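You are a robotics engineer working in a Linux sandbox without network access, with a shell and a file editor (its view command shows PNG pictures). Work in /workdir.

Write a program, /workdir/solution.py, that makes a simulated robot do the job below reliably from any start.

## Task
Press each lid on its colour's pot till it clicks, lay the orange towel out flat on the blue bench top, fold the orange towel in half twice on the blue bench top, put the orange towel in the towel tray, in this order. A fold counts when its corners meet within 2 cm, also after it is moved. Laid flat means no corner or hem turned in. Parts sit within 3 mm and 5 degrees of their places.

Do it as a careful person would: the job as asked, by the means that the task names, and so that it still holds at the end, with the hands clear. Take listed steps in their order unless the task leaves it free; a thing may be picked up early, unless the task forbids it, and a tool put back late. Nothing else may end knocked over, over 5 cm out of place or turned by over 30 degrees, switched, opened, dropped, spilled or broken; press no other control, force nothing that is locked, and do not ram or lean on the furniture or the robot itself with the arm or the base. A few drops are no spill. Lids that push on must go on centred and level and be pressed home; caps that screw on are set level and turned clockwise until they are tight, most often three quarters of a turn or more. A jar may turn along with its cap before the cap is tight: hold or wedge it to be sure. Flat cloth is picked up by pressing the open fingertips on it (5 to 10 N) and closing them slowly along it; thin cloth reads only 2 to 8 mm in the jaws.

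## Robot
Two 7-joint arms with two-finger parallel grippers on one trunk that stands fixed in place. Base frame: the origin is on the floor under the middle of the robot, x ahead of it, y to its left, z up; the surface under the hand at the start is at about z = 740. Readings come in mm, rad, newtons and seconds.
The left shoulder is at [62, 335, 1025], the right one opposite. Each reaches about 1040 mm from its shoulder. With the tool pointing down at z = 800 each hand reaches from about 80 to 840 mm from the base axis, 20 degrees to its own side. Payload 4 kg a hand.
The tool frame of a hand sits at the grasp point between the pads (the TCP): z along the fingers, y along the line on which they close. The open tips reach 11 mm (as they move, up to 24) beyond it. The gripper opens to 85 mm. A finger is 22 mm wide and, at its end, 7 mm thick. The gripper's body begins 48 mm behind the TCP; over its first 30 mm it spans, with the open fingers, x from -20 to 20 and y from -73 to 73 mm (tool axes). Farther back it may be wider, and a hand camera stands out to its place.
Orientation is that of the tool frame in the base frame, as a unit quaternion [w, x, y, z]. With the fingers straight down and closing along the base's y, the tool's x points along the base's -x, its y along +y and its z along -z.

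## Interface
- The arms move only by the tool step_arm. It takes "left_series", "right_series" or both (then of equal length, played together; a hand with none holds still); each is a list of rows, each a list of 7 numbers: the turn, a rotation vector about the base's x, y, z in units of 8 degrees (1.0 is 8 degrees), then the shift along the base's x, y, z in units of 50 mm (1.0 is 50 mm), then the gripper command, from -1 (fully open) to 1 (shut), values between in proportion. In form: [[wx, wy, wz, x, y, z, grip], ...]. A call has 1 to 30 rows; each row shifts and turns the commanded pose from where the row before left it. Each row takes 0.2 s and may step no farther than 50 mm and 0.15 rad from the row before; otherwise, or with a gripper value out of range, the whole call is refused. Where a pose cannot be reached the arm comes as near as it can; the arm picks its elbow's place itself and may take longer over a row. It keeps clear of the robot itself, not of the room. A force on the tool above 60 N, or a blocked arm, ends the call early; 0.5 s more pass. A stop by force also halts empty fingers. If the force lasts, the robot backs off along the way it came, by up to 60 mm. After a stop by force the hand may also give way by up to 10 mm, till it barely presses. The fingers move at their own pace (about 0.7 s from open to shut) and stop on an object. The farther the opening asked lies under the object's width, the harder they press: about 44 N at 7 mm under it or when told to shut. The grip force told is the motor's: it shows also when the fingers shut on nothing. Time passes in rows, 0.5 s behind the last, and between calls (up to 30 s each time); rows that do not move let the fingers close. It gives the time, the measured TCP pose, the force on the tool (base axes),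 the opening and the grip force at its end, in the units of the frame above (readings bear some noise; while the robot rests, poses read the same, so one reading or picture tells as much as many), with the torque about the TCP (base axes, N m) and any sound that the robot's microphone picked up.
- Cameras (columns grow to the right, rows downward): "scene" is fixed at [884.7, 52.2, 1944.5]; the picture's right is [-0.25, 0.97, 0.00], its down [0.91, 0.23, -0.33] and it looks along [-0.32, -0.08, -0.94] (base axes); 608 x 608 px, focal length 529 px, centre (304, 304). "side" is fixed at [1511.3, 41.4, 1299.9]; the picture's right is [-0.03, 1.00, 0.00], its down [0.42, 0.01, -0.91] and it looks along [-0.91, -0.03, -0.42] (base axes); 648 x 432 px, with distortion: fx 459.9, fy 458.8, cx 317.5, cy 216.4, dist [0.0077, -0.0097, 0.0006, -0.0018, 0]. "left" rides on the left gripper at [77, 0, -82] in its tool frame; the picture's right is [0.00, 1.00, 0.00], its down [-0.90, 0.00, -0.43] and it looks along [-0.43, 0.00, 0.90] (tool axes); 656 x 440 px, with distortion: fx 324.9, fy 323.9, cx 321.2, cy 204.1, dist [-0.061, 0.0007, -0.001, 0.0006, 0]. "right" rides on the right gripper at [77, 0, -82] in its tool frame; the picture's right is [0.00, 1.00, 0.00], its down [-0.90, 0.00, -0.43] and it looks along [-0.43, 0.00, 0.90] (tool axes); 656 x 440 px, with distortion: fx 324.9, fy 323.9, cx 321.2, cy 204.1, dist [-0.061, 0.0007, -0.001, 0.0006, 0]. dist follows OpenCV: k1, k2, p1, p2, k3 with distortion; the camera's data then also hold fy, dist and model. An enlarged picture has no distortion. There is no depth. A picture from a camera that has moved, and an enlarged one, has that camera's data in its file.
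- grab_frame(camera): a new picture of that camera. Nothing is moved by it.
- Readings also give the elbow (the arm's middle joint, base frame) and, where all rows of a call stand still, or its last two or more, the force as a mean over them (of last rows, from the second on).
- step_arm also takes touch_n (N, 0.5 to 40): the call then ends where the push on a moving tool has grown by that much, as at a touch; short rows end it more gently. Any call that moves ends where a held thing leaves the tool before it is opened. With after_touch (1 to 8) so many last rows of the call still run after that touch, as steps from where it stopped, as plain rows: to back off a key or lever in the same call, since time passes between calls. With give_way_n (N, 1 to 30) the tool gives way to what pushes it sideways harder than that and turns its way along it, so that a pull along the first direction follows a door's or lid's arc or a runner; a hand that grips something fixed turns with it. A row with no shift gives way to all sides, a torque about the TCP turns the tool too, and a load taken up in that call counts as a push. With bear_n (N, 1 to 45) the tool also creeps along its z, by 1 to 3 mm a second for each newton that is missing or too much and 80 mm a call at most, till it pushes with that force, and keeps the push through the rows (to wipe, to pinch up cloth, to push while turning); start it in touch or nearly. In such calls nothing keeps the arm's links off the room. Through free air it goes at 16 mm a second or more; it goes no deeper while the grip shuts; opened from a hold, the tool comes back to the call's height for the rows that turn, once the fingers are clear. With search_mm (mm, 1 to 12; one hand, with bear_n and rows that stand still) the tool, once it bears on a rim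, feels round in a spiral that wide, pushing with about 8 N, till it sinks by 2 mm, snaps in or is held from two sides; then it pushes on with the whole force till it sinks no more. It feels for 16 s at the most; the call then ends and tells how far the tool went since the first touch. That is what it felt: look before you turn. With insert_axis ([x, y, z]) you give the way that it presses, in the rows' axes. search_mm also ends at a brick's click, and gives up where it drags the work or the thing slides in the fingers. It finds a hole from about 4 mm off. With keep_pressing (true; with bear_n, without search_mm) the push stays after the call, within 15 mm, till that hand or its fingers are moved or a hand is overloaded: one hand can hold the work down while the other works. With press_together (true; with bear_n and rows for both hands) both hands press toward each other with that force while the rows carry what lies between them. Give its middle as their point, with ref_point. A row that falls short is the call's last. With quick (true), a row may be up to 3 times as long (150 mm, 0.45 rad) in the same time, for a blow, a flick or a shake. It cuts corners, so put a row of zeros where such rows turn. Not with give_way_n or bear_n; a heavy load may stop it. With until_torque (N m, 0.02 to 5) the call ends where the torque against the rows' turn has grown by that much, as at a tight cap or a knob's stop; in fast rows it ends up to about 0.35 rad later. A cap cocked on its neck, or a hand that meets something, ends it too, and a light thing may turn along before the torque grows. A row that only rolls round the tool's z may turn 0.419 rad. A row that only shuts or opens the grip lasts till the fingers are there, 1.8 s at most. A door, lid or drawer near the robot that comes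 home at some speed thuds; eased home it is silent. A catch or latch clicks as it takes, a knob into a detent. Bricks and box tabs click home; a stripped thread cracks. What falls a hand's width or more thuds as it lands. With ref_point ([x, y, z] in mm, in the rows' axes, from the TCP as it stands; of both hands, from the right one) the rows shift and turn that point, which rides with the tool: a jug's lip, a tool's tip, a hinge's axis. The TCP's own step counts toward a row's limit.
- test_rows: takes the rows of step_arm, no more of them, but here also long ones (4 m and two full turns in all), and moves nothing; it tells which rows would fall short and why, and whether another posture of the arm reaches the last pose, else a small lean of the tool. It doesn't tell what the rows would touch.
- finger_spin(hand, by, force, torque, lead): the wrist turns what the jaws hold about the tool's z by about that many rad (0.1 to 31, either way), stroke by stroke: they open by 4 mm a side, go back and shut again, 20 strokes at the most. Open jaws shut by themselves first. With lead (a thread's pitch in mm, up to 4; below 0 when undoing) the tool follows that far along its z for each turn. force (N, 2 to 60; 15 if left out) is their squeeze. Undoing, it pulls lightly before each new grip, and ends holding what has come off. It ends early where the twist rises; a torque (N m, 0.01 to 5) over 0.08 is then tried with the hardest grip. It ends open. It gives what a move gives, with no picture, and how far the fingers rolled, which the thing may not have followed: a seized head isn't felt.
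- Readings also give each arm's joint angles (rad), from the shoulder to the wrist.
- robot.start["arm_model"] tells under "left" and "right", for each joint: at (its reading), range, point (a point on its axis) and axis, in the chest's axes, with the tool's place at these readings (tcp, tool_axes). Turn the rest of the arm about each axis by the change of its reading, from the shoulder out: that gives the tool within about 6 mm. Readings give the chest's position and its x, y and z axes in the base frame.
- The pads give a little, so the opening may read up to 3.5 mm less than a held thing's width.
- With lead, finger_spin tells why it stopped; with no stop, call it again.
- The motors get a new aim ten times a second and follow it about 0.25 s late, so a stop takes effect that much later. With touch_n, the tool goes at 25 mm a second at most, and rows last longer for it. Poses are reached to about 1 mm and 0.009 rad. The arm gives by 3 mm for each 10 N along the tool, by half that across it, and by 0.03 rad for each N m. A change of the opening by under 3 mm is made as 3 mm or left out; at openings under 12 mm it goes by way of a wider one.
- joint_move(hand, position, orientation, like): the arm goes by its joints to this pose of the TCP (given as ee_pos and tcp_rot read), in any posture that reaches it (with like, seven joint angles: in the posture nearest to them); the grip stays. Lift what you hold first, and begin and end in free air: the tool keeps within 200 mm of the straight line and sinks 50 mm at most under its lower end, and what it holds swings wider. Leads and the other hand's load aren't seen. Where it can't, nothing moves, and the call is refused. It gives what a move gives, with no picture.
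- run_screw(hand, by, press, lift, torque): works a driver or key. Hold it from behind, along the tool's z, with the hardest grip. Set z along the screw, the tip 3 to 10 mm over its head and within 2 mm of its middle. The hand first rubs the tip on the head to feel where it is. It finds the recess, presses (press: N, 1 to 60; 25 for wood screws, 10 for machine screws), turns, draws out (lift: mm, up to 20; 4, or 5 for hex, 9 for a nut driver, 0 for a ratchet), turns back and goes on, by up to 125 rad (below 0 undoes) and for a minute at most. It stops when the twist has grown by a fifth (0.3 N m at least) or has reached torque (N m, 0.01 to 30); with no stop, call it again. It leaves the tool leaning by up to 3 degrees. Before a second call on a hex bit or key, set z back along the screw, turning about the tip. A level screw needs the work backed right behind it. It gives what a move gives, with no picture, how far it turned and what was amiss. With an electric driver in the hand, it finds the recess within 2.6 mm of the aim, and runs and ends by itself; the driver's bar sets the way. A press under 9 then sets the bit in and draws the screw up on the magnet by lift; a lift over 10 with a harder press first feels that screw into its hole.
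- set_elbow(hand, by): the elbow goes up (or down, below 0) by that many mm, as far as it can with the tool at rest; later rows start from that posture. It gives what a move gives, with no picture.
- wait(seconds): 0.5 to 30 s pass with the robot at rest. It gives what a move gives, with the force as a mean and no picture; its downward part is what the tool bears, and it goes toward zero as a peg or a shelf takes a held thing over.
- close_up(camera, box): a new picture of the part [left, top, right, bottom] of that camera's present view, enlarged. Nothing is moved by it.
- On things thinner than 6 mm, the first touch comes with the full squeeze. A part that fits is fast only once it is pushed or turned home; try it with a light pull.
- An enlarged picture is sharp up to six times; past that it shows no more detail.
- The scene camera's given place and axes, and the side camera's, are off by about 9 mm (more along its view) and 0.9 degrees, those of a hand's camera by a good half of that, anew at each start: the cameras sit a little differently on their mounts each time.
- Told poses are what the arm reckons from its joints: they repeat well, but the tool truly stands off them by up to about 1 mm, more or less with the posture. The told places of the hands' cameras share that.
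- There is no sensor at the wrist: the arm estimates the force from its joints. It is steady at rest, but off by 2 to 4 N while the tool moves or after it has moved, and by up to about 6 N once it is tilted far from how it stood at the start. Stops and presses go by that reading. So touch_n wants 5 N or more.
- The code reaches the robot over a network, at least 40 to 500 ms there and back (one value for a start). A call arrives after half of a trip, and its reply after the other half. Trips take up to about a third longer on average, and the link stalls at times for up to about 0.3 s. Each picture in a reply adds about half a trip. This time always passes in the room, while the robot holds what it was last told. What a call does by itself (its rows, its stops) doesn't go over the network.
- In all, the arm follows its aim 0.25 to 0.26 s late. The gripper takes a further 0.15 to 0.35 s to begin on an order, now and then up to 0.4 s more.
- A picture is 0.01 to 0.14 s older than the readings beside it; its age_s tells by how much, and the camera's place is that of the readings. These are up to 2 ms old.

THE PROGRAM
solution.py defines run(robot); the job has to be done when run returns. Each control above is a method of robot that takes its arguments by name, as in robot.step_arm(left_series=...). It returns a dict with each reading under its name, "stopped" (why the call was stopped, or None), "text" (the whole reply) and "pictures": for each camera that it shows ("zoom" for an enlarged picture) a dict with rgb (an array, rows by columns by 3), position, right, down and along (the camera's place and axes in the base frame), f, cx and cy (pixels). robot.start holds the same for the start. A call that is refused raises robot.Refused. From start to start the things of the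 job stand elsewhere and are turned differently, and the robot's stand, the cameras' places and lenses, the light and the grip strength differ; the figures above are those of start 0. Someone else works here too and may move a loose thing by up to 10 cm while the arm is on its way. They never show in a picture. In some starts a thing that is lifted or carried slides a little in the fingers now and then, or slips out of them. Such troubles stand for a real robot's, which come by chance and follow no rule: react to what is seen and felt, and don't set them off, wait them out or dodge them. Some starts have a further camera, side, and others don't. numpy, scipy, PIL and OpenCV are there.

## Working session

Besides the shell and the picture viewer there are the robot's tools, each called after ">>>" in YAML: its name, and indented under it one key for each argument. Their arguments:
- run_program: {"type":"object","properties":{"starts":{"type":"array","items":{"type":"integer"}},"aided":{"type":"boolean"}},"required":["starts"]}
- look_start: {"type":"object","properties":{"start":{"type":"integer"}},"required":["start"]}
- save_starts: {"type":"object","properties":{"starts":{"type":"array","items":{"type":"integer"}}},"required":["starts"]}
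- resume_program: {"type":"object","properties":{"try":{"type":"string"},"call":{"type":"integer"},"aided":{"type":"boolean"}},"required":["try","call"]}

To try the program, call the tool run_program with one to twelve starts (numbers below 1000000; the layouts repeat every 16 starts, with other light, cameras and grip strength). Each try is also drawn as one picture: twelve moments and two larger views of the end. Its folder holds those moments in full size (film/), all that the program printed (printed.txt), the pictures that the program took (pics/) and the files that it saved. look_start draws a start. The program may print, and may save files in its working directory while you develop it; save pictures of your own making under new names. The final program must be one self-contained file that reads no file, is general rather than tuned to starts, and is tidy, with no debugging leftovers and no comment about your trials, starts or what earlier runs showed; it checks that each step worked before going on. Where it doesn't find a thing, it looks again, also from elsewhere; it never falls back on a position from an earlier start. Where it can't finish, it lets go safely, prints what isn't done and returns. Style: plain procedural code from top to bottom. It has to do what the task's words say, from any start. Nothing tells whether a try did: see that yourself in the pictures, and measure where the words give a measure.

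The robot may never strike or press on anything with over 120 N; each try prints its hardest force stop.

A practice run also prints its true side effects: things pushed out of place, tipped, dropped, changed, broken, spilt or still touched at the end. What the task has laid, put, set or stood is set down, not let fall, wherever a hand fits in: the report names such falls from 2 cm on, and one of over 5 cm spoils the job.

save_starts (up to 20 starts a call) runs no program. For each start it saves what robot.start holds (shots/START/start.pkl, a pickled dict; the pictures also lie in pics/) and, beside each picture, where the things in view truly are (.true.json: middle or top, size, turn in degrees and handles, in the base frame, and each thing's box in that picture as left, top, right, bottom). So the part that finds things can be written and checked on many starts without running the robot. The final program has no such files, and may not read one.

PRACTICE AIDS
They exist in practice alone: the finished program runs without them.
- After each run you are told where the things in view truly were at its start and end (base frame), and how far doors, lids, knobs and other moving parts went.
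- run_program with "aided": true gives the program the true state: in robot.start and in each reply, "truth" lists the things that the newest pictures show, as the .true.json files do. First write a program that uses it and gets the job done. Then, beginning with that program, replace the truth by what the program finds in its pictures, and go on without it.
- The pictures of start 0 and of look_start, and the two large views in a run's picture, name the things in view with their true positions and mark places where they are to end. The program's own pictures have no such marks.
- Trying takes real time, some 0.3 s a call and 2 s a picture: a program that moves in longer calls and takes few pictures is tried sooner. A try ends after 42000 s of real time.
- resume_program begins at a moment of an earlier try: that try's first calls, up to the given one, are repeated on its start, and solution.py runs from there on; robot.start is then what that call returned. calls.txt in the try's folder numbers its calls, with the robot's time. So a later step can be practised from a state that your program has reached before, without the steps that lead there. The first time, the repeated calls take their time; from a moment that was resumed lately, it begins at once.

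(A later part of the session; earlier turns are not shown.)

```bash
cd /workdir && cat src/40_towelsight.py src/50_handling.py
```

```text
# ---------------------------------------------------------------- seeing the towel

TOWEL_LENGTH, TOWEL_WIDTH = 426.0, 294.0


def plan_of(view, z=BENCH + 2):
    """Where a view shows orange, where cloth (stripes included) and where bare ground, and the towel's outline."""
    rgb = redrawn(view, z)
    hsv = cv2.cvtColor(rgb, cv2.COLOR_RGB2HSV)
    orange = tinted(hsv, 19, 10, 0.45)
    if orange.any():
        hue, saturation, brightness = np.median(hsv[orange], axis=0)
        orange = tinted(hsv, hue, 7, max(0.45, 0.68 * saturation)) & (hsv[..., 2] > 0.33 * brightness)
    orange = cv2.morphologyEx(orange.astype(np.uint8), cv2.MORPH_OPEN, disc_kernel(2))
    cloth = cv2.morphologyEx(orange, cv2.MORPH_CLOSE, disc_kernel(9))
    cloth = cv2.morphologyEx(cloth, cv2.MORPH_OPEN, disc_kernel(3))
    return {"orange": orange, "cloth": cloth, "bare": (cloth == 0) & (hsv[..., 2] > 0.25),
            "rgb": rgb,  #dev
            "outline": largest_outline(cloth, 2500)}


def share(plan, layer, places):
    """The part of some places at which a layer of the plan is set."""
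    rows, columns = np.round(np.reshape(places, (-1, 2)) - PLAN_ORIGIN).astype(int).T
    return plan[layer][rows.clip(0, PLAN_SHAPE[0] - 1), columns.clip(0, PLAN_SHAPE[1] - 1)].mean()


def patch(origin, first, first_steps, second, second_steps):
    return [origin + a * first + b * second for a in first_steps for b in second_steps]


def evenly_spaced(outline):
    closed = np.vstack([outline, outline[:1]])
    closed[1:-1] = (closed[:-2] + closed[1:-1] + closed[2:]) / 3
    run = np.append(0, np.cumsum(np.linalg.norm(np.diff(closed, axis=0), axis=1)))
    return np.column_stack([np.interp(np.arange(0, run[-1]), run, closed[:, axis]) for axis in (0, 1)])


def fit_line(points):
    """A point on the line, its direction from the first point to the last, and the scatter about it."""
    middle = points.mean(0)
    along, across = np.linalg.svd(points - middle, full_matrices=False)[2]
    return middle, along * np.sign(along @ (points[-1] - points[0])), np.std(points @ across)


def crossing(start, first, end, second):
    """Where the line from `start` along `first` meets that from `end` along `second`."""
    return start + first * np.linalg.solve(np.column_stack([first, -second]), end - start)[0]


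def stripe_mismatch(plan, start, hem, side):
    """Near 0 where the cloth is plain along that hem and then shows one stripe running with it."""
    profile = np.array([share(plan, "orange", patch(start, hem, range(7, 45, 2), side, [way])) for way in range(60)])
    stripe = 18 + np.argmin(profile[18:56])
    return profile[stripe] + 1 - profile[5:stripe - 10].mean()


def corners_of(plan):
    """The points that stick out of the towel's outline, those most like a corner of its own first.

    Each has its tip, the directions of its hem and side, and a flaw: under 1 for a corner that is square,
    has straight edges, lies clear on the bench and shows the first stripe along its hem.
    """
    if len(plan["outline"]) == 0:
        return []
    points = evenly_spaced(plan["outline"])
    before, after = np.roll(points, 28, 0), np.roll(points, -28, 0)
    bulge = np.linalg.norm(points - (before + after) / 2, axis=1)
    corners = []
    for index in np.argsort(-bulge):
        if bulge[index] < 9:
            break
        nearby = np.take(bulge, range(index - 20, index + 21), mode="wrap")
        if bulge[index] < nearby.max() or not share(plan, "cloth", (before[index] + after[index]) / 2):
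            continue
        (start, first, wobble), (end, second, waver) = (
            fit_line(np.take(points, index + way * np.arange(7, 52), 0, mode="wrap")) for way in (1, -1))
        skew = abs(np.degrees(np.arccos(np.clip(first @ second, -1, 1))) - 90)
        tip = points[index]
        if skew < 40:
            tip = crossing(start, first, end, second)
        mismatch, hem, side = min(((stripe_mismatch(plan, tip, hem, side), hem, side)
                                   for hem, side in ((first, second), (second, first))), key=lambda fit: fit[0])
        around = patch(tip, hem, range(0, 41, 8), side, [-8]) + patch(tip, side, range(0, 41, 8), hem, [-8])
        flaws = [skew / 20, max(wobble, waver) / 2.2, length(tip - points[index]) / 9, mismatch / 0.5,
                 (1 - share(plan, "bare", around)) / 0.4, 1.5 * (tip[0] < state["near"] + 6)]
        corners.append({"tip": tip if length(tip - points[index]) < 9 else points[index], "hem": hem, "side": side,
                        "inward": unit(hem + side), "flaw": max(flaws), "woven": max(flaws) < 1.3})
        corners[-1]['flaws'] = np.round(flaws, 2)  #dev
    return sorted(corners, key=lambda corner: corner["flaw"])


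def hem_end(plan, corner):
    """Follows a hem from its corner along the outline; gives its other end, or None if too little of it is bare."""
    points = evenly_spaced(plan["outline"])
    start = np.argmin(np.linalg.norm(points - corner["tip"], axis=1))
    track = max((np.take(points, start + way * np.arange(350), 0, mode="wrap") for way in (1, -1)),
                key=lambda track: (track[40] - track[0]) @ corner["hem"])
    for end in range(60, 330):
        back = unit(track[end - 55] - track[end])
        if unit(track[end] - track[end + 12]) @ back < np.cos(np.radians(40)):
            break
    sense = np.sign(left_of(corner["hem"]) @ corner["side"])
    stretches = [(track[way], unit(track[way + 50] - track[way])) for way in range(20, end - 80, 20)]
    striped = [stripe_mismatch(plan, place, hem, sense * left_of(hem)) < 0.5 for place, hem in stretches]
    tip, side = track[end + 4], -sense * left_of(back)
    if not 215 < length(tip - corner["tip"]) < TOWEL_WIDTH + 14 or np.mean(striped) < 0.8:
        return None
    return {"tip": tip, "hem": back, "side": side, "inward": unit(back + side), "flaw": 2.0, "woven": True}


def bare_hems(plan):
    """The hems that lie open to the hands, the best first, each as its clean corner and its other end."""
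    corners = corners_of(plan)
    hems = []
    for corner in corners:
        end = hem_end(plan, corner) if corner["flaw"] < 1.2 else None
        if end:
            match = [other for other in corners if length(other["tip"] - end["tip"]) < 16 and other["flaw"] < 1]
            hems.append((corner, match[0] if match and match[0]["hem"] @ end["hem"] > 0.8 else end))
    return sorted(hems, key=lambda hem: 20 * (hem[0]["flaw"] + hem[1]["flaw"]) - length(hem[0]["tip"] - hem[1]["tip"]))


def shape_of(plan):
    """The four-sided figure that the towel's edges make.

    It has a centre, a long axis, sizes and corners; `gaps` tells how far the cloth stays short of each corner,
    `ends` how much the lengths of facing edges differ, and `stray` how crooked the worst edge is.
    """
    points = evenly_spaced(plan["outline"])
    centre, along, sizes = box_round(points)
    edges = []
    for outward, half in zip((along, left_of(along), -along, -left_of(along)), np.tile(sizes / 2, 2)):
        ahead, aside = (points - centre) @ outward, (points - centre) @ left_of(outward)
        abreast = np.abs(aside) < 0.7 * (sizes.sum() / 2 - half)
        on_edge = abreast & (ahead > min(half / 2, ahead[abreast].max() - 10))
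        edges.append(fit_line(points[on_edge][np.argsort(aside[on_edge])]))
    corners = np.array([crossing(*edge[:2], *following[:2]) for edge, following in zip(edges, edges[1:] + edges[:1])])
    lengths = np.linalg.norm(corners - np.roll(corners, -1, 0), axis=1).reshape(2, 2)
    shape = {"centre": corners.mean(0), "along": unit(corners[0] - corners[1] + corners[3] - corners[2]),
             "sizes": lengths.mean(0), "ends": np.ptp(lengths, axis=0), "corners": corners,
             "gaps": np.linalg.norm(points - corners[:, None], axis=2).min(1), "stray": max(edge[2] for edge in edges)}
    note('shape', np.round(shape['centre']), round(angle_of(shape['along'])), *[np.round(shape[k], 1) for k in ('sizes', 'ends', 'gaps', 'stray')])  #dev
    return shape


def on_stripe(plan, place, across):
    """The place moved along `across` onto the middle of the stripe beside it."""
    ways = np.arange(-20, 21)
    pale = [1.001 - share(plan, "orange", patch(place, across, [way], left_of(across), range(-10, 11, 2)))
            for way in ways]
    return place + across * np.average(ways, weights=pale)


def edge_near(plan, place, inward, reach):
    """The place moved along `inward`, by `reach` at most, onto the edge of the cloth; as it is where none shows."""
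    covered = [share(plan, "cloth", patch(place, inward, [way], left_of(inward), range(-8, 9, 2))) > 0.5
               for way in range(-reach, reach)]
    return place + inward * (np.argmax(covered) - reach if np.argmax(covered) else 0)


def undisturbed(plan, close_plan):
    """Whether a closer look shows the towel where the plan has it."""
    roomy = {"cloth": cv2.dilate(plan["cloth"], disc_kernel(12))}
    note('undisturbed', len(close_plan['outline']) and round(share(roomy, 'cloth', close_plan['outline']), 3))  #dev
    return len(close_plan["outline"]) > 0 and share(roomy, "cloth", close_plan["outline"]) > 0.9


def overview(distance=520.0, expected=None):
    """A plan of the whole towel, wherever it lies."""
    spots = [strip_place(*spot) for spot in ((230, 0), (230, 200), (230, -200), (430, 0), (230, 400), (230, -400))]
    for spot in spots if expected is None else [expected] + spots:
        for _ in range(3):
            plan = plan_of(look_down("left" if spot[1] > -120 else "right", spot, distance))
            if len(plan["outline"]) == 0:
                break
            seen = (plan["outline"].min(0) + plan["outline"].max(0)) / 2
            if abs(seen[1] - spot[1]) < 35 and abs(seen[0] - spot[0]) < 120:
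                break
            spot = seen
        if len(plan["outline"]):
            report('overview')  #dev
            return plan
    raise Trouble("the towel was not found")


# ---------------------------------------------------------------- handling the towel
#
# A grip is a place, the direction along which the fingers close there, and the direction in which the cloth is to
# lead off toward the other hand. Cloth buckles best along its weave, so the fingers close along an edge if one shows.

PINCH_OPENING = 40.0
NIP_OPENING = 24.0   # takes up only the top one of several layers
EASING = 14.0        # how far a new pinch is lifted before its thickness is read
FIRM_GRIP = 17.0     # newtons
HEM_INSET, SIDE_INSET = 28.0, 18.0   # how far in from the hem and from the side a corner is pinched


class Lost(Exception):
    """The towel is not held, or does not lie, as it should."""


def thickness(hand):
    return float(reading(hand, "gripper_width"))


def has_cloth(hand):
    return aim[hand][6] == 0 and thickness(hand) >= 0.8


def fingertips(hand):
    return aim[hand][:3] + tool_axes(aim[hand])[:, 2] * tip_reach(aim[hand][6])


def tips_pose(place, height, yaw, opening, lean):
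    """The pose that has its fingertips over a place, their lowest edge that high above the bench."""
    at = pose(place, BENCH + height + 11 * np.sin(np.radians(length(lean))), yaw, opening, lean)
    return shifted(at, -tool_axes(at)[:, 2] * tip_reach(opening))


def level_pose(hand, place, height, yaw, opening, lean=(0, 0)):
    """A pose with both fingertips equally high, as near that yaw and lean as the reach allows."""
    outward = bearing(hand, place)
    askew = wrap(yaw - outward, 180)
    for swivel in range(0, 91, 10):
        eased = np.sign(askew) * min(swivel, abs(askew))
        way = heading(outward + askew - eased)
        for tilt in sorted(range(-24, 25 + swivel // 3, 2), key=lambda tilt: abs(tilt - way @ lean)):
            at = tips_pose(place, height, yaw - eased, opening, tilt * way)
            if within_reach(hand, at) and within_reach(hand, shifted(at, [0, 0, 45])):
                return at
    raise Lost


def holding(hand, place, height, lead, lean=(0, 0)):
    """The pose that holds the pinched cloth over a place, leading off from the fingers along `lead`."""
    outward = bearing(hand, place)
    yaw = outward + 180 + np.clip(wrap(angle_of(lead) - state["twist"][hand] - outward - 180), -140, 140)
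    for tilt in sorted(range(-30, 82, 2), key=abs):
        at = tips_pose(place, height, yaw, 0, lean + tilt * heading(outward))
        if within_reach(hand, at):
            break
    return at


def kept_apart(places, pose_for):
    """Poses over a place for each hand, leant apart as far as wrists and cameras need; a far hand leans least."""
    for lean in range(0, 32, 2):
        toward = {hand: unit(places.get(OTHER[hand], place) - place) for hand, place in places.items()}
        poses = {hand: pose_for(hand, lean * min(1, 1 + way[0]) * way) for hand, way in toward.items()}
        wrists = [at[:3] - HAND_LENGTH * tool_axes(at)[:, 2] for at in poses.values()]
        cameras = [at[:3] + tool_axes(at) @ CAMERA_PLACE for at in poses.values()]
        if len(poses) == 1 or (length(wrists[0] - wrists[1]) > 240 and length(cameras[0] - cameras[1]) > 110):
            break
    return poses


def both_holding(middle, height, span, line=90.0):
    """Both hands either side of a place, `line` pointing from the right one to the left one."""
    places = {hand: middle + SIDE[hand] * heading(line) * span / 2 for hand in HANDS}
    return kept_apart(places, lambda hand, lean: holding(hand, places[hand], height, -SIDE[hand] * heading(line), lean))


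def pinch_yaw(hand, place, closing, lead):
    """Of the two yaws that close the fingers along a direction, the one that leaves the wrist room to turn."""
    wanted = angle_of(lead) + 180 + 45 * SIDE[hand]
    middle = bearing(hand, place) + 180
    turn = wrap(wanted + wrap(angle_of(closing) + 90 - wanted, 180) - middle)
    return middle + (turn if abs(turn) <= 118 else wrap(turn + 180))


def pressing_poses(grips, opening):
    """The poses that put the fingertips on the bench at these grips."""
    def pressing(hand, lean):
        return level_pose(hand, grips[hand][0], -2, pinch_yaw(hand, *grips[hand]), opening, lean)

    return kept_apart({hand: grip[0] for hand, grip in grips.items()}, pressing)


def hover(poses):
    if not all(travel(hand, shifted(at, [0, 0, 45]), height=at[2] + 90) for hand, at in poses.items()):
        raise Lost


def touch_down(poses, pile):
    """Brings the hovering fingertips down on cloth that is at most `pile` high."""
    move({hand: shifted(at, [0, 0, pile + 6]) for hand, at in poses.items()}, step=20)
    move(poses, step=5, touch_n=6)


def finger_rows(hands, opening, pace, drift=None):
    """Legs that open or shut the fingers by `pace` a row, their tips level; each hand shifts by its drift meanwhile."""
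    before = max(aim[hand][6] for hand in hands)
    legs = []
    for part in np.linspace(0, 1, round(abs(opening - before) / pace) + 1)[1:]:
        width = before + part * (opening - before)
        sink = tip_reach(before) - tip_reach(width)
        # Rows that also shift a little do not wait for the fingers, which then move evenly.
        legs.append({hand: shifted(aim[hand], sink * tool_axes(aim[hand])[:, 2]
                                   + part * (drift or {}).get(hand, np.array([0.5, 0, 0])), width) for hand in hands})
    return legs


def work_fingers(hands, opening, force, drift=None):
    """Opens or shuts the fingers slowly while they press on the cloth."""
    move({"rows": 2}, *finger_rows(hands, opening, 5, drift), bear_n=force)


def tighten(hands):
    """Jaws that have come to rest on cloth without squeezing it do so once they are slackened and shut again."""
    for _ in range(3):
        slack = [hand for hand in hands if thickness(hand) > 1 and reading(hand, "grasp_force") < FIRM_GRIP]
        if slack:
            note('slack', [(hand, thickness(hand), float(reading(hand, 'grasp_force'))) for hand in slack])  #dev
            move(*[{"rows": rows, **{hand: shifted(aim[hand], [0, 0, rise], part * (thickness(hand) + 3)) for hand in slack}}
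                   for rise, part, rows in ((-8, 0, 2), (-9, 1, 2), (-8, 0, 4), (0, 0, 2))])


def ease_up(grips):
    """Lifts new holds a little: the fingers only shut fully, and show what they have, once they are off the bench."""
    halfway, lifted = ({hand: shifted(aim[hand], [0, 0, part * EASING]) for hand in grips} for part in (0.5, 1))
    move(halfway, {"rows": 1}, lifted, {"rows": 1}, step=EASING / 4)
    tighten(grips)
    for hand, (place, closing, lead) in grips.items():
        state["twist"][hand] = angle_of(lead) - aim[hand][5]
        note('pinched', hand, np.round(place), 'w', thickness(hand), 'g', reading(hand, 'grasp_force'), 'lean', round(length(aim[hand][3:5])), 'twist', round(wrap(state['twist'][hand])))  #dev


def ease_down(hands):
    move({hand: shifted(aim[hand], [0, 0, -EASING]) for hand in hands}, step=EASING / 4)


def withdraw(hands):
    move({hand: shifted(aim[hand], -50 * tool_axes(aim[hand])[:, 2]) for hand in hands}, step=17)


def let_go(hands, opening=50.0):
    set_opening(hands, opening)
    withdraw(hands)


def undo_pinch(hands, opening):
    """Presses the pinched cloth on the bench again, and spreads it with the opening fingers."""
    ease_down(hands)
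    work_fingers(hands, opening, 6)
    withdraw(hands)


def pinch(grips, pile, plan=None, opening=PINCH_OPENING):
    """Presses the open fingertips on the cloth and closes them along it; tells whether each hand holds a fold.

    With a plan, it first makes sure that the towel has not been moved.
    """
    poses = pressing_poses(grips, opening)
    hover(poses)
    if plan and not all(undisturbed(plan, plan_of(snap(hand), BENCH + 4)) for hand in grips):
        return False
    touch_down(poses, pile)
    work_fingers(poses, 0, 9)
    ease_up(grips)
    if all(thickness(hand) > 1 for hand in poses):
        return True
    undo_pinch(poses, opening)
    return False


def smooth_out(strokes, pile):
    """Sets two fingertips down at a place and spreads them: one holds the cloth, the other wipes it outward."""
    grips = {hand: (place + 6 * outward, outward, -outward) for hand, (place, outward) in strokes.items()}
    poses = pressing_poses(grips, 12)
    closing = {hand: heading(at[5] + 90) for hand, at in poses.items()}
    outward = {hand: way * np.sign(way @ strokes[hand][1]) for hand, way in closing.items()}
    hover(poses)
    touch_down({hand: shifted(at, [0, 0, 0, *(2 * outward[hand])]) for hand, at in poses.items()}, pile)
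    work_fingers(strokes, 70, 7, {hand: np.append(29 * way, 0) for hand, way in outward.items()})
    withdraw(strokes)
    report('smoothed')  #dev


def fingers_fit(place, closing):
    reach = PINCH_OPENING / 2 + 14
    return all(room_at(point) > 3 for point in patch(place, closing, (-reach, 0, reach), left_of(closing), (-13, 13)))


def corner_grip(corner, deep=False):
    """A grip at a point of the outline where the fingers have room, or None."""
    tip, hem, side, inward = (corner[part] for part in ("tip", "hem", "side", "inward"))
    grips = [(tip + depth * inward, heading(angle_of(inward) + turn), inward)
             for depth in (32, 44, 56) for turn in (0, 30, -30, 60, -60)]
    if corner["woven"] and deep:
        grips.insert(0, (tip + 60 * inward, side, inward))
    elif corner["woven"]:
        grips[:0] = [(tip + (SIDE_INSET + more) * hem + (HEM_INSET + further) * side, side, hem)
                     for more, further in ((0, 0), (12, 0), (0, 12))]
    return next((grip for grip in grips if fingers_fit(*grip[:2])), None)


def take_corner(hand, corner, deep=False, first_opening=PINCH_OPENING):
    """Looks closely at a point of the outline and pinches it up; gives it as seen then, or None."""
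    expected = corner["tip"]
    for opening in (first_opening, PINCH_OPENING):
        grip = corner_grip(corner, deep)
        if grip is None:
            return None
        turn = wrap(pinch_yaw(hand, *grip) - bearing(hand, grip[0]) - 180)
        plan = plan_of(look(hand, corner["tip"] + 10 * corner["inward"], BENCH, 250, np.clip(turn, -90, 90)))
        close = [seen for seen in corners_of(plan) if length(seen["tip"] - expected) < 45]
        note('examine', hand, np.round(corner['tip']), [(np.round(c['tip']), c['flaws']) for c in close])  #dev
        if close and close[0]["flaw"] < max(1, corner["flaw"]):
            corner = close[0]
        elif close:
            corner = dict(corner, tip=nearest([seen["tip"] for seen in close], expected, 45))
        grip = corner_grip(corner, deep)
        if grip is None or not share(plan, "cloth", grip[0]):
            return None
        if pinch({hand: grip}, 14.0 if corner["flaw"] < 1 else 30.0, opening=opening):
            return corner
    return None


def carry(*legs, step=40.0):
    """Moves hands that hold the towel, and makes sure that they still do."""
    arrived = move(*legs, step=step)
    if not arrived or not all(has_cloth(hand) for hand in HANDS if any(hand in leg for leg in legs)):
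        raise Lost


def held_line():
    """Middle, span and direction of the line from the right hand's fingertips to the left one's."""
    left, right = fingertips("left")[:2], fingertips("right")[:2]
    return (left + right) / 2, length(left - right), angle_of(left - right)


def hoist(to, height, span, line):
    """Lifts the towel with both hands till it hangs free, then takes it over a place."""
    middle, _, start = held_line()
    turn = wrap(line - start)
    carry({hand: leant_out(hand, shifted(aim[hand], [0, 0, 20])) for hand in HANDS}, step=10)
    carry(*[both_holding(middle + part ** 2 * (to - middle), 20 + min(1, 1.6 * part) * (height - 20), span,
                         start + part * turn) for part in np.linspace(0, 1, 9)[1:]], step=32)


def tauten(middle, height, most):
    """Draws the hands apart till the cloth between them pulls; gives a span that keeps it nearly taut."""
    taut = not move(both_holding(middle, height, most), step=2.5, touch_n=8)
    span = held_line()[1] - 7 * taut
    note('taut', taut, round(span), reading('left', 'ft_force'), reading('right', 'ft_force'))  #dev
    return span


def laying_path(end, direction, hanging, last_height=5.0):
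    """Places and heights for a hold that lets hanging cloth touch down trailing, and lays it out up to `end`."""
    stations = [(1.25 * hanging + 70, hanging + 7), (hanging + 10, hanging - 18), (hanging - 40, hanging - 38),
                (40, 28), (0, last_height)]
    return [(end - way * direction, height) for way, height in stations]


def put_down():
    """Lowers whatever the hands still hold onto the free strip of bench and lets go of it."""
    holders = [hand for hand in HANDS if has_cloth(hand)]
    if len(holders) == 2:
        move(both_holding(strip_place(330), 330, min(held_line()[1], 240)))
    for hand in HANDS:
        if hand not in holders[:1] and length(aim[hand][:3] - rest_pose(hand)[:3]) > 30:
            let_go([hand])
            park(hand)
    for hand in holders[:1]:
        lead = (0, -SIDE[hand])
        move({hand: leant_out(hand, shifted(aim[hand], [0, 0, max(0.0, 930 - aim[hand][2])]))},
             {hand: holding(hand, strip_place(400), 420, lead)}, {hand: holding(hand, strip_place(130), 20, lead), "step": 30})
        let_go([hand])
```

```bash
cd /workdir && cat src/60_spread.py src/70_fold.py src/90_run.py
```

```text
# ---------------------------------------------------------------- laying it out flat

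HEM_SPAN = TOWEL_WIDTH - 2 * SIDE_INSET   # between two holds on the corners of a hem
HEM_DROP = TOWEL_LENGTH - HEM_INSET - 8   # how far the towel hangs down from them
CLEAN = 0.8                               # the most flaw that a corner may have to be trusted as one of the towel's own


def hand_for(corner):
    """The hand that, holding this corner, has the hem hanging on the robot's side of its fingers."""
    return "left" if left_of(corner["hem"]) @ corner["side"] > 0 else "right"


def can_pinch(hand, corner):
    try:
        pressing_poses({hand: corner_grip(corner)}, PINCH_OPENING)
    except Lost:
        return False
    return True


def take_hold(plan, stacked, skip):
    """Pinches the towel at its best corner after `skip` of them; gives the hand, and whether that corner is clean."""
    corners = [corner for corner in corners_of(plan) if corner_grip(corner)]
    for corner in (corners[skip:] + corners[:skip])[:4]:
        fitting = hand_for(corner) if corner["woven"] else "left" if corner["inward"][1] < 0 else "right"
        hand = fitting if can_pinch(fitting, corner) else OTHER[fitting]
        park(OTHER[hand])
        taken = take_corner(hand, corner, first_opening=PINCH_OPENING if corner["woven"] and not stacked else NIP_OPENING)
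        if taken:
            return hand, taken["flaw"] < CLEAN and hand_for(taken) == hand
    raise Lost


def trail_out(hand):
    """Hangs the towel from a hand and trails it out on the bench; gives the corners at its end, the best first."""
    side = SIDE[hand]
    rise = leant_out(hand, shifted(aim[hand], [0, 0, max(0.0, 930 - aim[hand][2])]))
    carry({hand: rise}, {hand: holding(hand, strip_place(210, -side * 140), 530, (0, -side))}, {"rows": 3})
    carry({hand: holding(hand, strip_place(210, side * 120), 270, (0, -side))},
          {hand: holding(hand, strip_place(210, side * 225), 150, (0, -side))}, step=30)
    expected = strip_place(210, -side * 60)
    plan = plan_of(look(OTHER[hand], expected, BENCH, 400, side * 90 - bearing(OTHER[hand], expected)))
    trailing = [corner for corner in corners_of(plan)
                if length(corner["tip"] - fingertips(hand)[:2]) > 215 and side * corner["inward"][1] > -0.2]
    note('trailing', [(np.round(c['tip']), c['flaws']) for c in trailing])  #dev
    return sorted(trailing, key=lambda corner: 40 * np.clip(corner["flaw"], 1, 2) + side * corner["tip"][1])


def leave_lying(hand):
    """Lowers a hold to the bench and lets go, without disturbing the rest of the towel."""
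    park(OTHER[hand])
    place = np.clip(fingertips(hand)[:2], strip_place(0, -160), strip_place(600, 160))
    move({hand: holding(hand, place, 15, (0, -SIDE[hand]))}, step=30)
    let_go([hand])


def lay_as_triangle(keeper):
    """Lays the towel down from two opposite ends and lets go of one; the corners between point to the robot."""
    free, side = OTHER[keeper], SIDE[keeper]
    span = np.clip(held_line()[1] - 10, 240, 320)
    carry(both_holding(strip_place(200), 280, span), both_holding(strip_place(150), 390, span))
    span = tauten(strip_place(150), 390, 390)
    carry(both_holding(strip_place(20), 330, span), {"rows": 2}, step=25)
    side_view()  #dev
    aside = next((side * way for way in range(-20, 90, 10)
                  if room_at(strip_place(360, side * (way - span / 2))) > 60), side * 90)
    carry(both_holding(strip_place(125), 215, span), both_holding(strip_place(320, aside), 72, span),
          both_holding(strip_place(360, aside), 68, span), step=26)
    carry({free: holding(free, strip_place(360, aside - side * (span / 2 - 15)), 20, (0, side))}, step=20)
    let_go([free])
    raise_elbow(keeper)


def take_other_end_of_hem(keeper):
    """Looks for the corner whose hem runs to the hand that holds the triangle, and pinches it with the other."""
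    free, held = OTHER[keeper], fingertips(keeper)[:2]
    corners = corners_of(plan_of(look(free, held - [200, SIDE[keeper] * 150], BENCH, 380)))
    note('peaks', keeper, np.round(held), [(np.round(c['tip']), round(float(c['flaw']), 1), round(c['hem'] @ unit(held - c['tip']), 2), round(length(held - c['tip']))) for c in corners])  #dev
    for corner in corners:
        to_keeper = held - corner["tip"]
        if corner["woven"] and corner["hem"] @ unit(to_keeper) > 0.88 and 155 < length(to_keeper) < TOWEL_WIDTH + 5:
            return take_corner(free, corner) is not None
    return False


def take_hem_by_triangle(plan, stacked, skip):
    """Tries to get hold of both ends of a hem of the crumpled towel; where it cannot, it leaves cleaner corners bare."""
    keeper, trusted = take_hold(plan, stacked, skip)
    trailing = trail_out(keeper)
    trusted = trusted and thickness(keeper) < 3.5
    note('keeper', keeper, trusted, thickness(keeper), [round(float(c['flaw']), 1) for c in trailing])  #dev
    if trusted or all(corner["flaw"] >= CLEAN for corner in trailing):
        if any(take_corner(OTHER[keeper], corner, deep=trusted) for corner in trailing[:2]):
            lay_as_triangle(keeper)
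            if take_other_end_of_hem(keeper):
                return True
    leave_lying(keeper)
    return False


def take_bare_hem(ends):
    """Pinches both ends of a hem at once; tells whether it has them."""
    left, right = sorted(ends, key=lambda end: -end["tip"][1] - 0.15 * SIDE[hand_for(end)] * TOWEL_WIDTH / 2)
    return pinch({"left": corner_grip(left), "right": corner_grip(right)}, 24)


def lay_from_hem():
    """Lays the towel down toward the robot, till the held hem is past the bench's edge and can fall open there."""
    span = np.clip(held_line()[1], 200, HEM_SPAN - 8)
    hoist(strip_place(300), HEM_DROP + 45, span, 90)
    span = tauten(strip_place(300), HEM_DROP + 45, HEM_SPAN)
    path = laying_path(strip_place(-24), heading(180), HEM_DROP)
    carry(both_holding(path[0][0], HEM_DROP + 30, span), both_holding(*path[0], span), {"rows": 2}, step=25)
    side_view()  #dev
    beyond = strip_place(max(-50, 212 - state["near"]))
    carry(*[both_holding(*station, span) for station in path[1:-1]], both_holding(beyond, 12, span), step=24)
    report('laid')  #dev
    let_go(HANDS)


def hangs_over_edge(outline):
    """Whether the towel lies open across the bench's near edge."""
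    at_edge = outline[outline[:, 0] < state["near"] + 22]
    far_end = outline[outline[:, 0] > outline[:, 0].max() - 70]
    return len(at_edge) > 0 and np.ptp(at_edge[:, 1]) > 200 and np.ptp(far_end[:, 1]) > 250


def front():
    """How far in from the near edge the hands can work on a hem."""
    return max(28, 315 - state["near"])


def draw_in(plan):
    """Presses the shut fingertips on the towel's far end and slides it till all of it is on the bench."""
    shape = shape_of(plan)
    far = shape["corners"][np.argsort(shape["corners"][:, 0])[2:]]
    across = unit(far[0] - far[1]) * np.sign(far[0][1] - far[1][1])
    start, goal = far.mean(0) + 75 * left_of(across), strip_place(front() + TOWEL_LENGTH - 75)

    def pressing(part):
        way = unit(across + part * (heading(90) - across))
        return {hand: level_pose(hand, start + part * (goal - start) + SIDE[hand] * 122 * way, -2, 180, 0) for hand in HANDS}

    hover(pressing(0))
    touch_down(pressing(0), 12)
    move({"rows": 2}, *[{hand: shifted(at, [0, 0, 2]) for hand, at in pressing(part).items()}
                        for part in np.linspace(0.1, 1, 10)], step=16, bear_n=7)
    withdraw(HANDS)


def lies_flat(shape):
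    """Whether the towel shows its full size, straight edges and all four corners."""
    full_size = np.all(shape["sizes"] > [TOWEL_LENGTH - 6, TOWEL_WIDTH - 15])
    return full_size and shape["ends"].max() < 14 and shape["gaps"].max() < 9 and shape["stray"] < 2.5


def nearly_flat(shape):
    return np.all(shape["sizes"] > [TOWEL_LENGTH - 70, TOWEL_WIDTH - 14]) and shape["stray"] < 4.2


def smooth_corners(shape):
    """Wipes out the corners that are curled or turned in, and the near hem if that is folded back."""
    along, folded_back = shape["along"], TOWEL_LENGTH - shape["sizes"][0]
    for end in (-1, 1):
        strokes = {}
        for corner, gap in zip(shape["corners"], shape["gaps"]):
            side = np.sign((corner - shape["centre"]) @ left_of(along))
            hand, outward = "left" if side > 0 else "right", unit(end * along + side * left_of(along))
            if end * (corner - shape["centre"]) @ along < 0:
                continue
            if end < 0 and folded_back > 12:
                strokes[hand] = (corner + (folded_back + 26) * along - side * 30 * left_of(along), -along)
            elif gap > 6:
                strokes[hand] = (corner - max(70, 2 * gap + 26) * outward, outward)
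        note('strokes', end, list(strokes))  #dev
        if strokes:
            for hand in set(HANDS) - set(strokes):
                park(hand)
            smooth_out(strokes, 14)


def spread_towel(stacked):
    """Lays the towel out flat, choosing each move by how it lies; gives its plan.

    `stacked` tells that it may still be folded, so that what looks like a corner is several of them.
    """
    draws = wipes = hem_grasps = losses = 0
    while True:
        plan = overview()
        shape = shape_of(plan)
        if lies_flat(shape):
            return plan
        stacked = stacked and not nearly_flat(shape)
        hems = [hem for hem in bare_hems(plan) if all(corner_grip(end) for end in hem)]
        try:
            if hangs_over_edge(plan["outline"]) and draws < 2 and not stacked:
                note('ACTION draw')  #dev
                draws += 1
                draw_in(plan)
            elif nearly_flat(shape) and wipes < 1:
                note('ACTION smooth')  #dev
                wipes += 1
                smooth_corners(shape)
            elif state["reply"]["time"] > state["deadline"]:
                raise Trouble("the towel could not be laid out flat in time")
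            else:
                note('ACTION', hem_grasps, [[(np.round(c['tip']), round(float(c['flaw']), 1)) for c in hem] for hem in hems])  #dev
                if hems and hem_grasps < 3 and not stacked:
                    hem_grasps += 1
                    held = take_bare_hem(hems[-1 if nearly_flat(shape) else 0])
                else:
                    hem_grasps = 0
                    held = take_hem_by_triangle(plan, stacked, losses % 3)
                stacked, losses = False, 0
                if held:
                    lay_from_hem()
                    draws = wipes = 0
        except Lost:
            note('LOST', __import__('traceback').format_exc().split('File')[-2:])  #dev
            losses += 1
            put_down()


# ---------------------------------------------------------------- folding it and putting it away

FOLDED_ONCE = np.array([TOWEL_WIDTH, TOWEL_LENGTH / 2])
FOLDED_TWICE = np.array([TOWEL_LENGTH / 2, TOWEL_WIDTH / 2])
GRIP_MARGIN = 20.0                   # between a hold on a crease and the towel's edge
EDGE_DEPTH = 36.0                    # how far in from its side the folded towel is held
TOWEL_TIME = 850.0                   # seconds after which no fresh attempt at the towel is begun

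# Ways to leave a hold, as steps outward, upward and in the opening: tipping its ridge over, or letting it sink.
TIPPING = ((5, 0, 10), (10, 1, 20), (15, 2, 30), (22, 5, 30), (29, 9, 30), (34, 16, 30), (36, 32, 30), (36, 60, 30))
SINKING = ((4, 0, 10), (9, 0, 20), (14, 0, 30), (19, 0, 40), (19, 4, 40), (19, 12, 40), (19, 24, 40), (19, 40, 40))

# The way of the holds in the second fold, with a look between its stretches: to the left, height, lag of the left hand.
FOLD_PATH = (((-148, 264, 11), (-24, 238, 11), (20, 216, 11), (62, 172, 11)), ((94, 134, 11), (92, 126, 10), (56, 82, 6)),
             ((26, 42, 2), (-4, 9, 0)))

# The way of the hold into the tray: its place along and across the tray, its height, and how the towel then lies turned.
TRAY_PATH = ((-66, -90, 62, 55), (-38, -22, 62, 40), (14, 30, 58, 20), (58, 55, 40, 10), (85, 64, 13, 5))


def neatly_folded(shape, sizes, slack=0):
    """Whether the layers lie on each other so well that they cover hardly more than one of them does."""
    excess = shape["sizes"] - sizes
    return max(-excess.min() - 20, excess.max() - 12, *(shape["ends"] - 21), *(shape["gaps"] - 14), 4 * shape["stray"] - 16) < slack


def leave_holds(ways):
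    """Lets go with each hand by its steps, in its outward direction."""
    tracks = [[leant_out(hand, shifted(aim[hand], [*(way * outward), rise], opening)) for way, rise, opening in steps]
              for hand, (outward, steps) in ways.items()]
    move(*[dict(zip(ways, poses)) for poses in zip(*tracks)])
    report('released')  #dev


def fold_across(plan):
    """Folds the flat towel hem to hem, with the crease away from the robot; gives its plan."""
    for count in range(3):
        shape = shape_of(plan)
        if not lies_flat(shape):
            break
        along, line = shape["along"], left_of(shape["along"])
        ends = {hand: shape["centre"] + SIDE[hand] * line * (TOWEL_WIDTH / 2 - GRIP_MARGIN) for hand in HANDS}
        grips = {hand: (on_stripe(plan, end, -along), -along, -SIDE[hand] * line) for hand, end in ends.items()}
        if pinch(grips, 8, None if count else plan):
            toward_left_arm = np.clip(-20 - state["middle"], 0, max(0, state["half width"] - 167))
            crease, span = strip_place(max(232, 560 - state["near"]), toward_left_arm), held_line()[1]
            path = laying_path(crease, heading(0), TOWEL_LENGTH / 2 - 8)
            hoist(path[0][0], path[0][1] + 18, span, 90)
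            carry(both_holding(*path[0], span), {"rows": 3}, step=20)
            carry(*[both_holding(*station, span) for station in path[1:]], step=18)
            leave_holds(dict.fromkeys(HANDS, (heading(0), TIPPING)))
            return overview(430, crease - [100, 0])
        plan = overview()
    raise Lost


def sweep_poses(hand, edge, inward, depth, yaw, pile):
    """Poses that keep a fingertip `depth` in from an edge, on cloth `pile` high, while the other sweeps in on the bench.

    The hand leans along the edge only where its reach demands it, as the lowest layer slips under a slanting fingertip.
    """
    along, widest = left_of(inward), min(depth + 16, OPEN)
    for slant in sorted(range(-40, 41, 2), key=abs):
        poses = []
        for width in np.linspace(widest, 0, round(widest / 4) + 1):
            tilt = min(6, np.degrees(np.arctan(pile / (width + 7))))
            at = tips_pose(edge + (depth - width / 2) * inward, 0, yaw, width, slant * along + tilt * inward)
            poses.append(shifted(at, [0, 0, 11 * (np.sin(np.radians(abs(slant))) - np.sin(np.radians(length(at[3:5])))) - 2]))
        if all(within_reach(hand, at) for at in (shifted(poses[0], [0, 0, 45]), shifted(poses[-1], [0, 0, EASING]))):
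            return poses
    raise Lost


def holds_all_layers(hand, inward):
    """Whether the hand has cloth and has left no layer lying on the bench outside its fingers."""
    outside_fingers = patch(fingertips(hand)[:2], unit(tool_axes(aim[hand])[:2, 0]), range(-2, 13, 2), -inward, range(10, 17, 2))
    seen = share(plan_of(snap(hand)), "orange", outside_fingers)
    note('layers', hand, thickness(hand), round(seen, 2))  #dev
    return has_cloth(hand) and seen < 0.3


def take_edges(plan, edges, line):
    """Takes all layers of the towel at an edge with each hand and lifts them a little; tells whether it has them.

    Loose layers do not follow a pinch from above, so one fingertip pins them and the other sweeps them up against it.
    """
    empty = list(edges)
    for count in range(3):
        hover({hand: sweep_poses(hand, *edges[hand])[0] for hand in empty})
        seen = {hand: plan_of(snap(hand), BENCH + 3) for hand in empty}
        if plan and not count and not all(undisturbed(plan, close_plan) for close_plan in seen.values()):
            return False
        if "right" in empty:
            note('edge was', np.round(edges['right'][0], 1))  #dev
            edges["right"] = (edge_near(seen["right"], *edges["right"][:2], 20), *edges["right"][1:])
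            note('edge is', np.round(edges['right'][0], 1))  #dev
        tracks = {hand: sweep_poses(hand, *edges[hand]) for hand in empty}
        touch_down({hand: tracks[hand][0] for hand in empty}, 12)
        report('down')  #dev
        rows = max(len(tracks[hand]) for hand in empty)
        move({"rows": 4}, *[{hand: shifted(tracks[hand][max(0, len(tracks[hand]) - left)], [0, 0, aim[hand][2] - tracks[hand][0][2]])
                             for hand in empty} for left in range(rows - 1, 0, -1)], bear_n=10)
        report('shut')  #dev
        ease_up({hand: (edges[hand][0], None, -SIDE[hand] * line) for hand in empty})
        move({hand: leant_out(hand, shifted(aim[hand], [0, 0, BENCH + 32 - fingertips(hand)[2]])) for hand in edges}, step=10)
        report('eased')  #dev
        empty = [hand for hand in edges if not holds_all_layers(hand, edges[hand][1])]
        if not empty:
            return True
        move({hand: shifted(aim[hand], [0, 0, -24]) for hand in edges}, step=10)
        leave_holds({hand: (-edges[hand][1], SINKING) for hand in (empty if count < 2 else edges)})
    return False


def press_ridge(hand, outward):
    """Flattens what is left of a hold on an edge, from where the hand has left it."""
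    at = aim[hand]
    report('before press')  #dev
    move({hand: shifted(at, [*(8 * outward), -16])}, {hand: shifted(at, [*(14 * outward), -44]), "step": 6}, {"rows": 2}, step=20)
    report('pressed')  #dev
    move({hand: shifted(at, [*(14 * outward), 0])}, step=20)
    report('after press')  #dev


def turned(vector, angle):
    return vector[0] * heading(angle) + vector[1] * heading(angle + 90)


def side_holds(holds, corner, angle, way, height, lag):
    """Poses that hold the towel's side `way` to the left of where it would lie with its corner at that place and angle.

    The left hand has the stiff first crease, which bends in a wider arc, so it stays lower and lags by an angle.
    """
    places = {hand: corner + turned([0, way], angle) + turned(hold, angle - lag) for hand, hold in holds.items()}
    heights = {"right": height, "left": height - np.interp(height, (20, 110), (0, 29))}
    return kept_apart(places, lambda hand, lean: holding(hand, places[hand], heights[hand], -SIDE[hand] * heading(angle - lag), lean))


def free_corner(expected, angle):
    """Place and angle of the hems' corner of the lower half, as the right hand sees it past the cloth that it holds."""
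    plan = plan_of(snap("right"))
    start, line, scatter = fit_line(np.array([edge_near(plan, expected + way * heading(angle), heading(angle + 90), 70)
                                              for way in (40, 60, 80, 100)]))
    on_side = start + (expected - start) @ line * line
    corner = edge_near(plan, on_side + 20 * left_of(line), line, 40) - 20 * left_of(line)
    note('corner', np.round(corner), round(angle_of(line), 1), round(scatter, 1))  #dev
    return (corner, angle_of(line)) if scatter < 3 and line @ heading(angle) > 0.94 else (expected, angle)


def lay_doubled(holds, start, start_angle):
    """Lays the hanging towel's lower half down to the left, then comes back and puts the held corners on the free ones."""
    corner, angle = np.array([start[0], state["middle"] - 17]), 0
    way, _, lag = FOLD_PATH[0][0]
    carry(*[side_holds(holds, start + part * (corner + [0, way] - start), (1 - part) * start_angle, 0, 40 + part * 242, part * lag)
            for part in np.linspace(0.2, 1, 5)], {"rows": 3}, step=30)
    report('hanging')  #dev
    for index, stations in enumerate(FOLD_PATH):
        if index:
            corner, angle = free_corner(corner, angle)
        carry(*[side_holds(holds, corner, angle, *station) for station in stations], step=16)
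        report('station')  #dev
    leave_holds({"left": (heading(angle), TIPPING), "right": (heading(angle - 90), SINKING)})
    press_ridge("right", heading(angle - 90))
    return corner + turned(FOLDED_TWICE / 2, angle)


def fold_again(plan):
    """Folds the doubled towel side to side, with the crease to the left; gives its plan."""
    for count in range(4):
        shape = shape_of(plan)
        if not neatly_folded(shape, FOLDED_ONCE, 14 if count else 0):
            break
        angle = wrap(angle_of(shape["along"]) + 90, 180)
        line, across = heading(angle), heading(angle + 90)
        hem, crease = (nearest(shape["corners"], shape["centre"] + way * line - 110 * across, 200) for way in (-100, 100))
        edges = {"right": (hem + 14 * line, across, EDGE_DEPTH, angle + 180, 2),
                 "left": (crease + (GRIP_MARGIN + 6) * across, heading(angle + 188), 22, angle + 98, 2)}
        if take_edges(None if count else plan, edges, line):
            hem = edges["right"][0] - 14 * line
            holds = {hand: turned(fingertips(hand)[:2] - hem, -angle) for hand in HANDS}
            return overview(400, lay_doubled(holds, hem, angle))
        plan = overview(430, shape["centre"])
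    raise Lost


def draw_into_tray(angle):
    """Draws the held towel, which lies at that angle, over the bench and the tray's rim; hanging, its layers would part."""
    centre, along, _ = state["tray"]
    tray_angle = angle_of(along)
    start = np.array([*turned(fingertips("left")[:2] - centre, -tray_angle), 30, angle - tray_angle])
    at_wall = np.array([min(-72, start[0] / 2 - 33), -165, 58, 55])
    carry(*[{"left": holding("left", centre + turned(place, tray_angle), height, -heading(tray_angle + turn))}
            for *place, height, turn in ((2 * start + at_wall) / 3, at_wall, *TRAY_PATH)], step=14)
    report('laid')  #dev
    leave_holds({"left": (along, SINKING)})


def put_in_tray(plan):
    """Takes the folded towel into the tray by the corner where its creases meet, and checks that it lies there as neatly."""
    find_tray([state["tray"][0]] + tray_spots())
    for count in range(4):
        shape = shape_of(plan)
        if not neatly_folded(shape, FOLDED_TWICE, 6 if count else 0):
            break
        along, angle = shape["along"], angle_of(shape["along"])
        edge = nearest(shape["corners"], shape["centre"] + turned(FOLDED_TWICE / 2, angle), 200) - 27 * left_of(along)
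        if take_edges(None if count else plan, {"left": (edge, -along, 32, angle + 90, 4)}, along):
            draw_into_tray(angle)
            shape = shape_of(overview(400, state["tray"][0]))
            if neatly_folded(shape, FOLDED_TWICE, 1) and max(outside("tray", corner) for corner in shape["corners"]) < 0:
                return
            break
        plan = overview(400, shape["centre"])
    raise Lost


def see_to_towel():
    """Spreads, folds and puts away the towel, beginning again wherever a step has gone wrong."""
    find_free_strip()
    state["deadline"] = state["reply"]["time"] + TOWEL_TIME
    for attempt in range(5):
        plan = spread_towel(stacked=attempt > 0)
        note('STAGE flat')  #dev
        try:
            plan = fold_across(plan)
            note('STAGE fold1')  #dev
            plan = fold_again(plan)
            note('STAGE fold2')  #dev
            put_in_tray(plan)
            note('STAGE tray')  #dev
            return
        except Lost:
            note('LOST', __import__('traceback').format_exc().split('File')[-2:])  #dev
            put_down()
    raise Trouble("the towel did not come out neatly folded")


def run(robot):
    robot = Trace(robot); globals()['note'] = robot.note  #dev
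    take_over(robot)
    steps = [(cap_pots, "pressing all lids on"), (see_to_towel, "spreading and folding the towel and putting it in the tray")]
    try:
        while steps:
            steps[0][0]()
            del steps[0]
        print("The lids are on, and the towel lies folded in the tray.")
    except Trouble as trouble:
        print(f"Stopped, as {trouble}. Not done:", "; ".join(words for _, words in steps))
    for hand in HANDS:
        park(hand)


def side_view():  #dev
    if 'side' in state["robot"].start["pictures"]: state["robot"].grab_frame(camera="side")  #dev
def report(tag):  #dev
    for t in state['reply'].get('truth', []):  #dev
        if t['name'] == 'orange towel':  #dev
            o = np.array(t['own_corners']); d = lambda i, j: round(length(o[i] - o[j]))  #dev
            note('REPORT', tag, 'hems', d(0, 1), d(3, 2), 'sides', d(0, 3), d(1, 2), 'diag', d(0, 2), d(1, 3), 'top', t['top_z'], 'open', t['lies_open'], np.round(o - [0, 0, 740]).astype(int).tolist())  #dev
```

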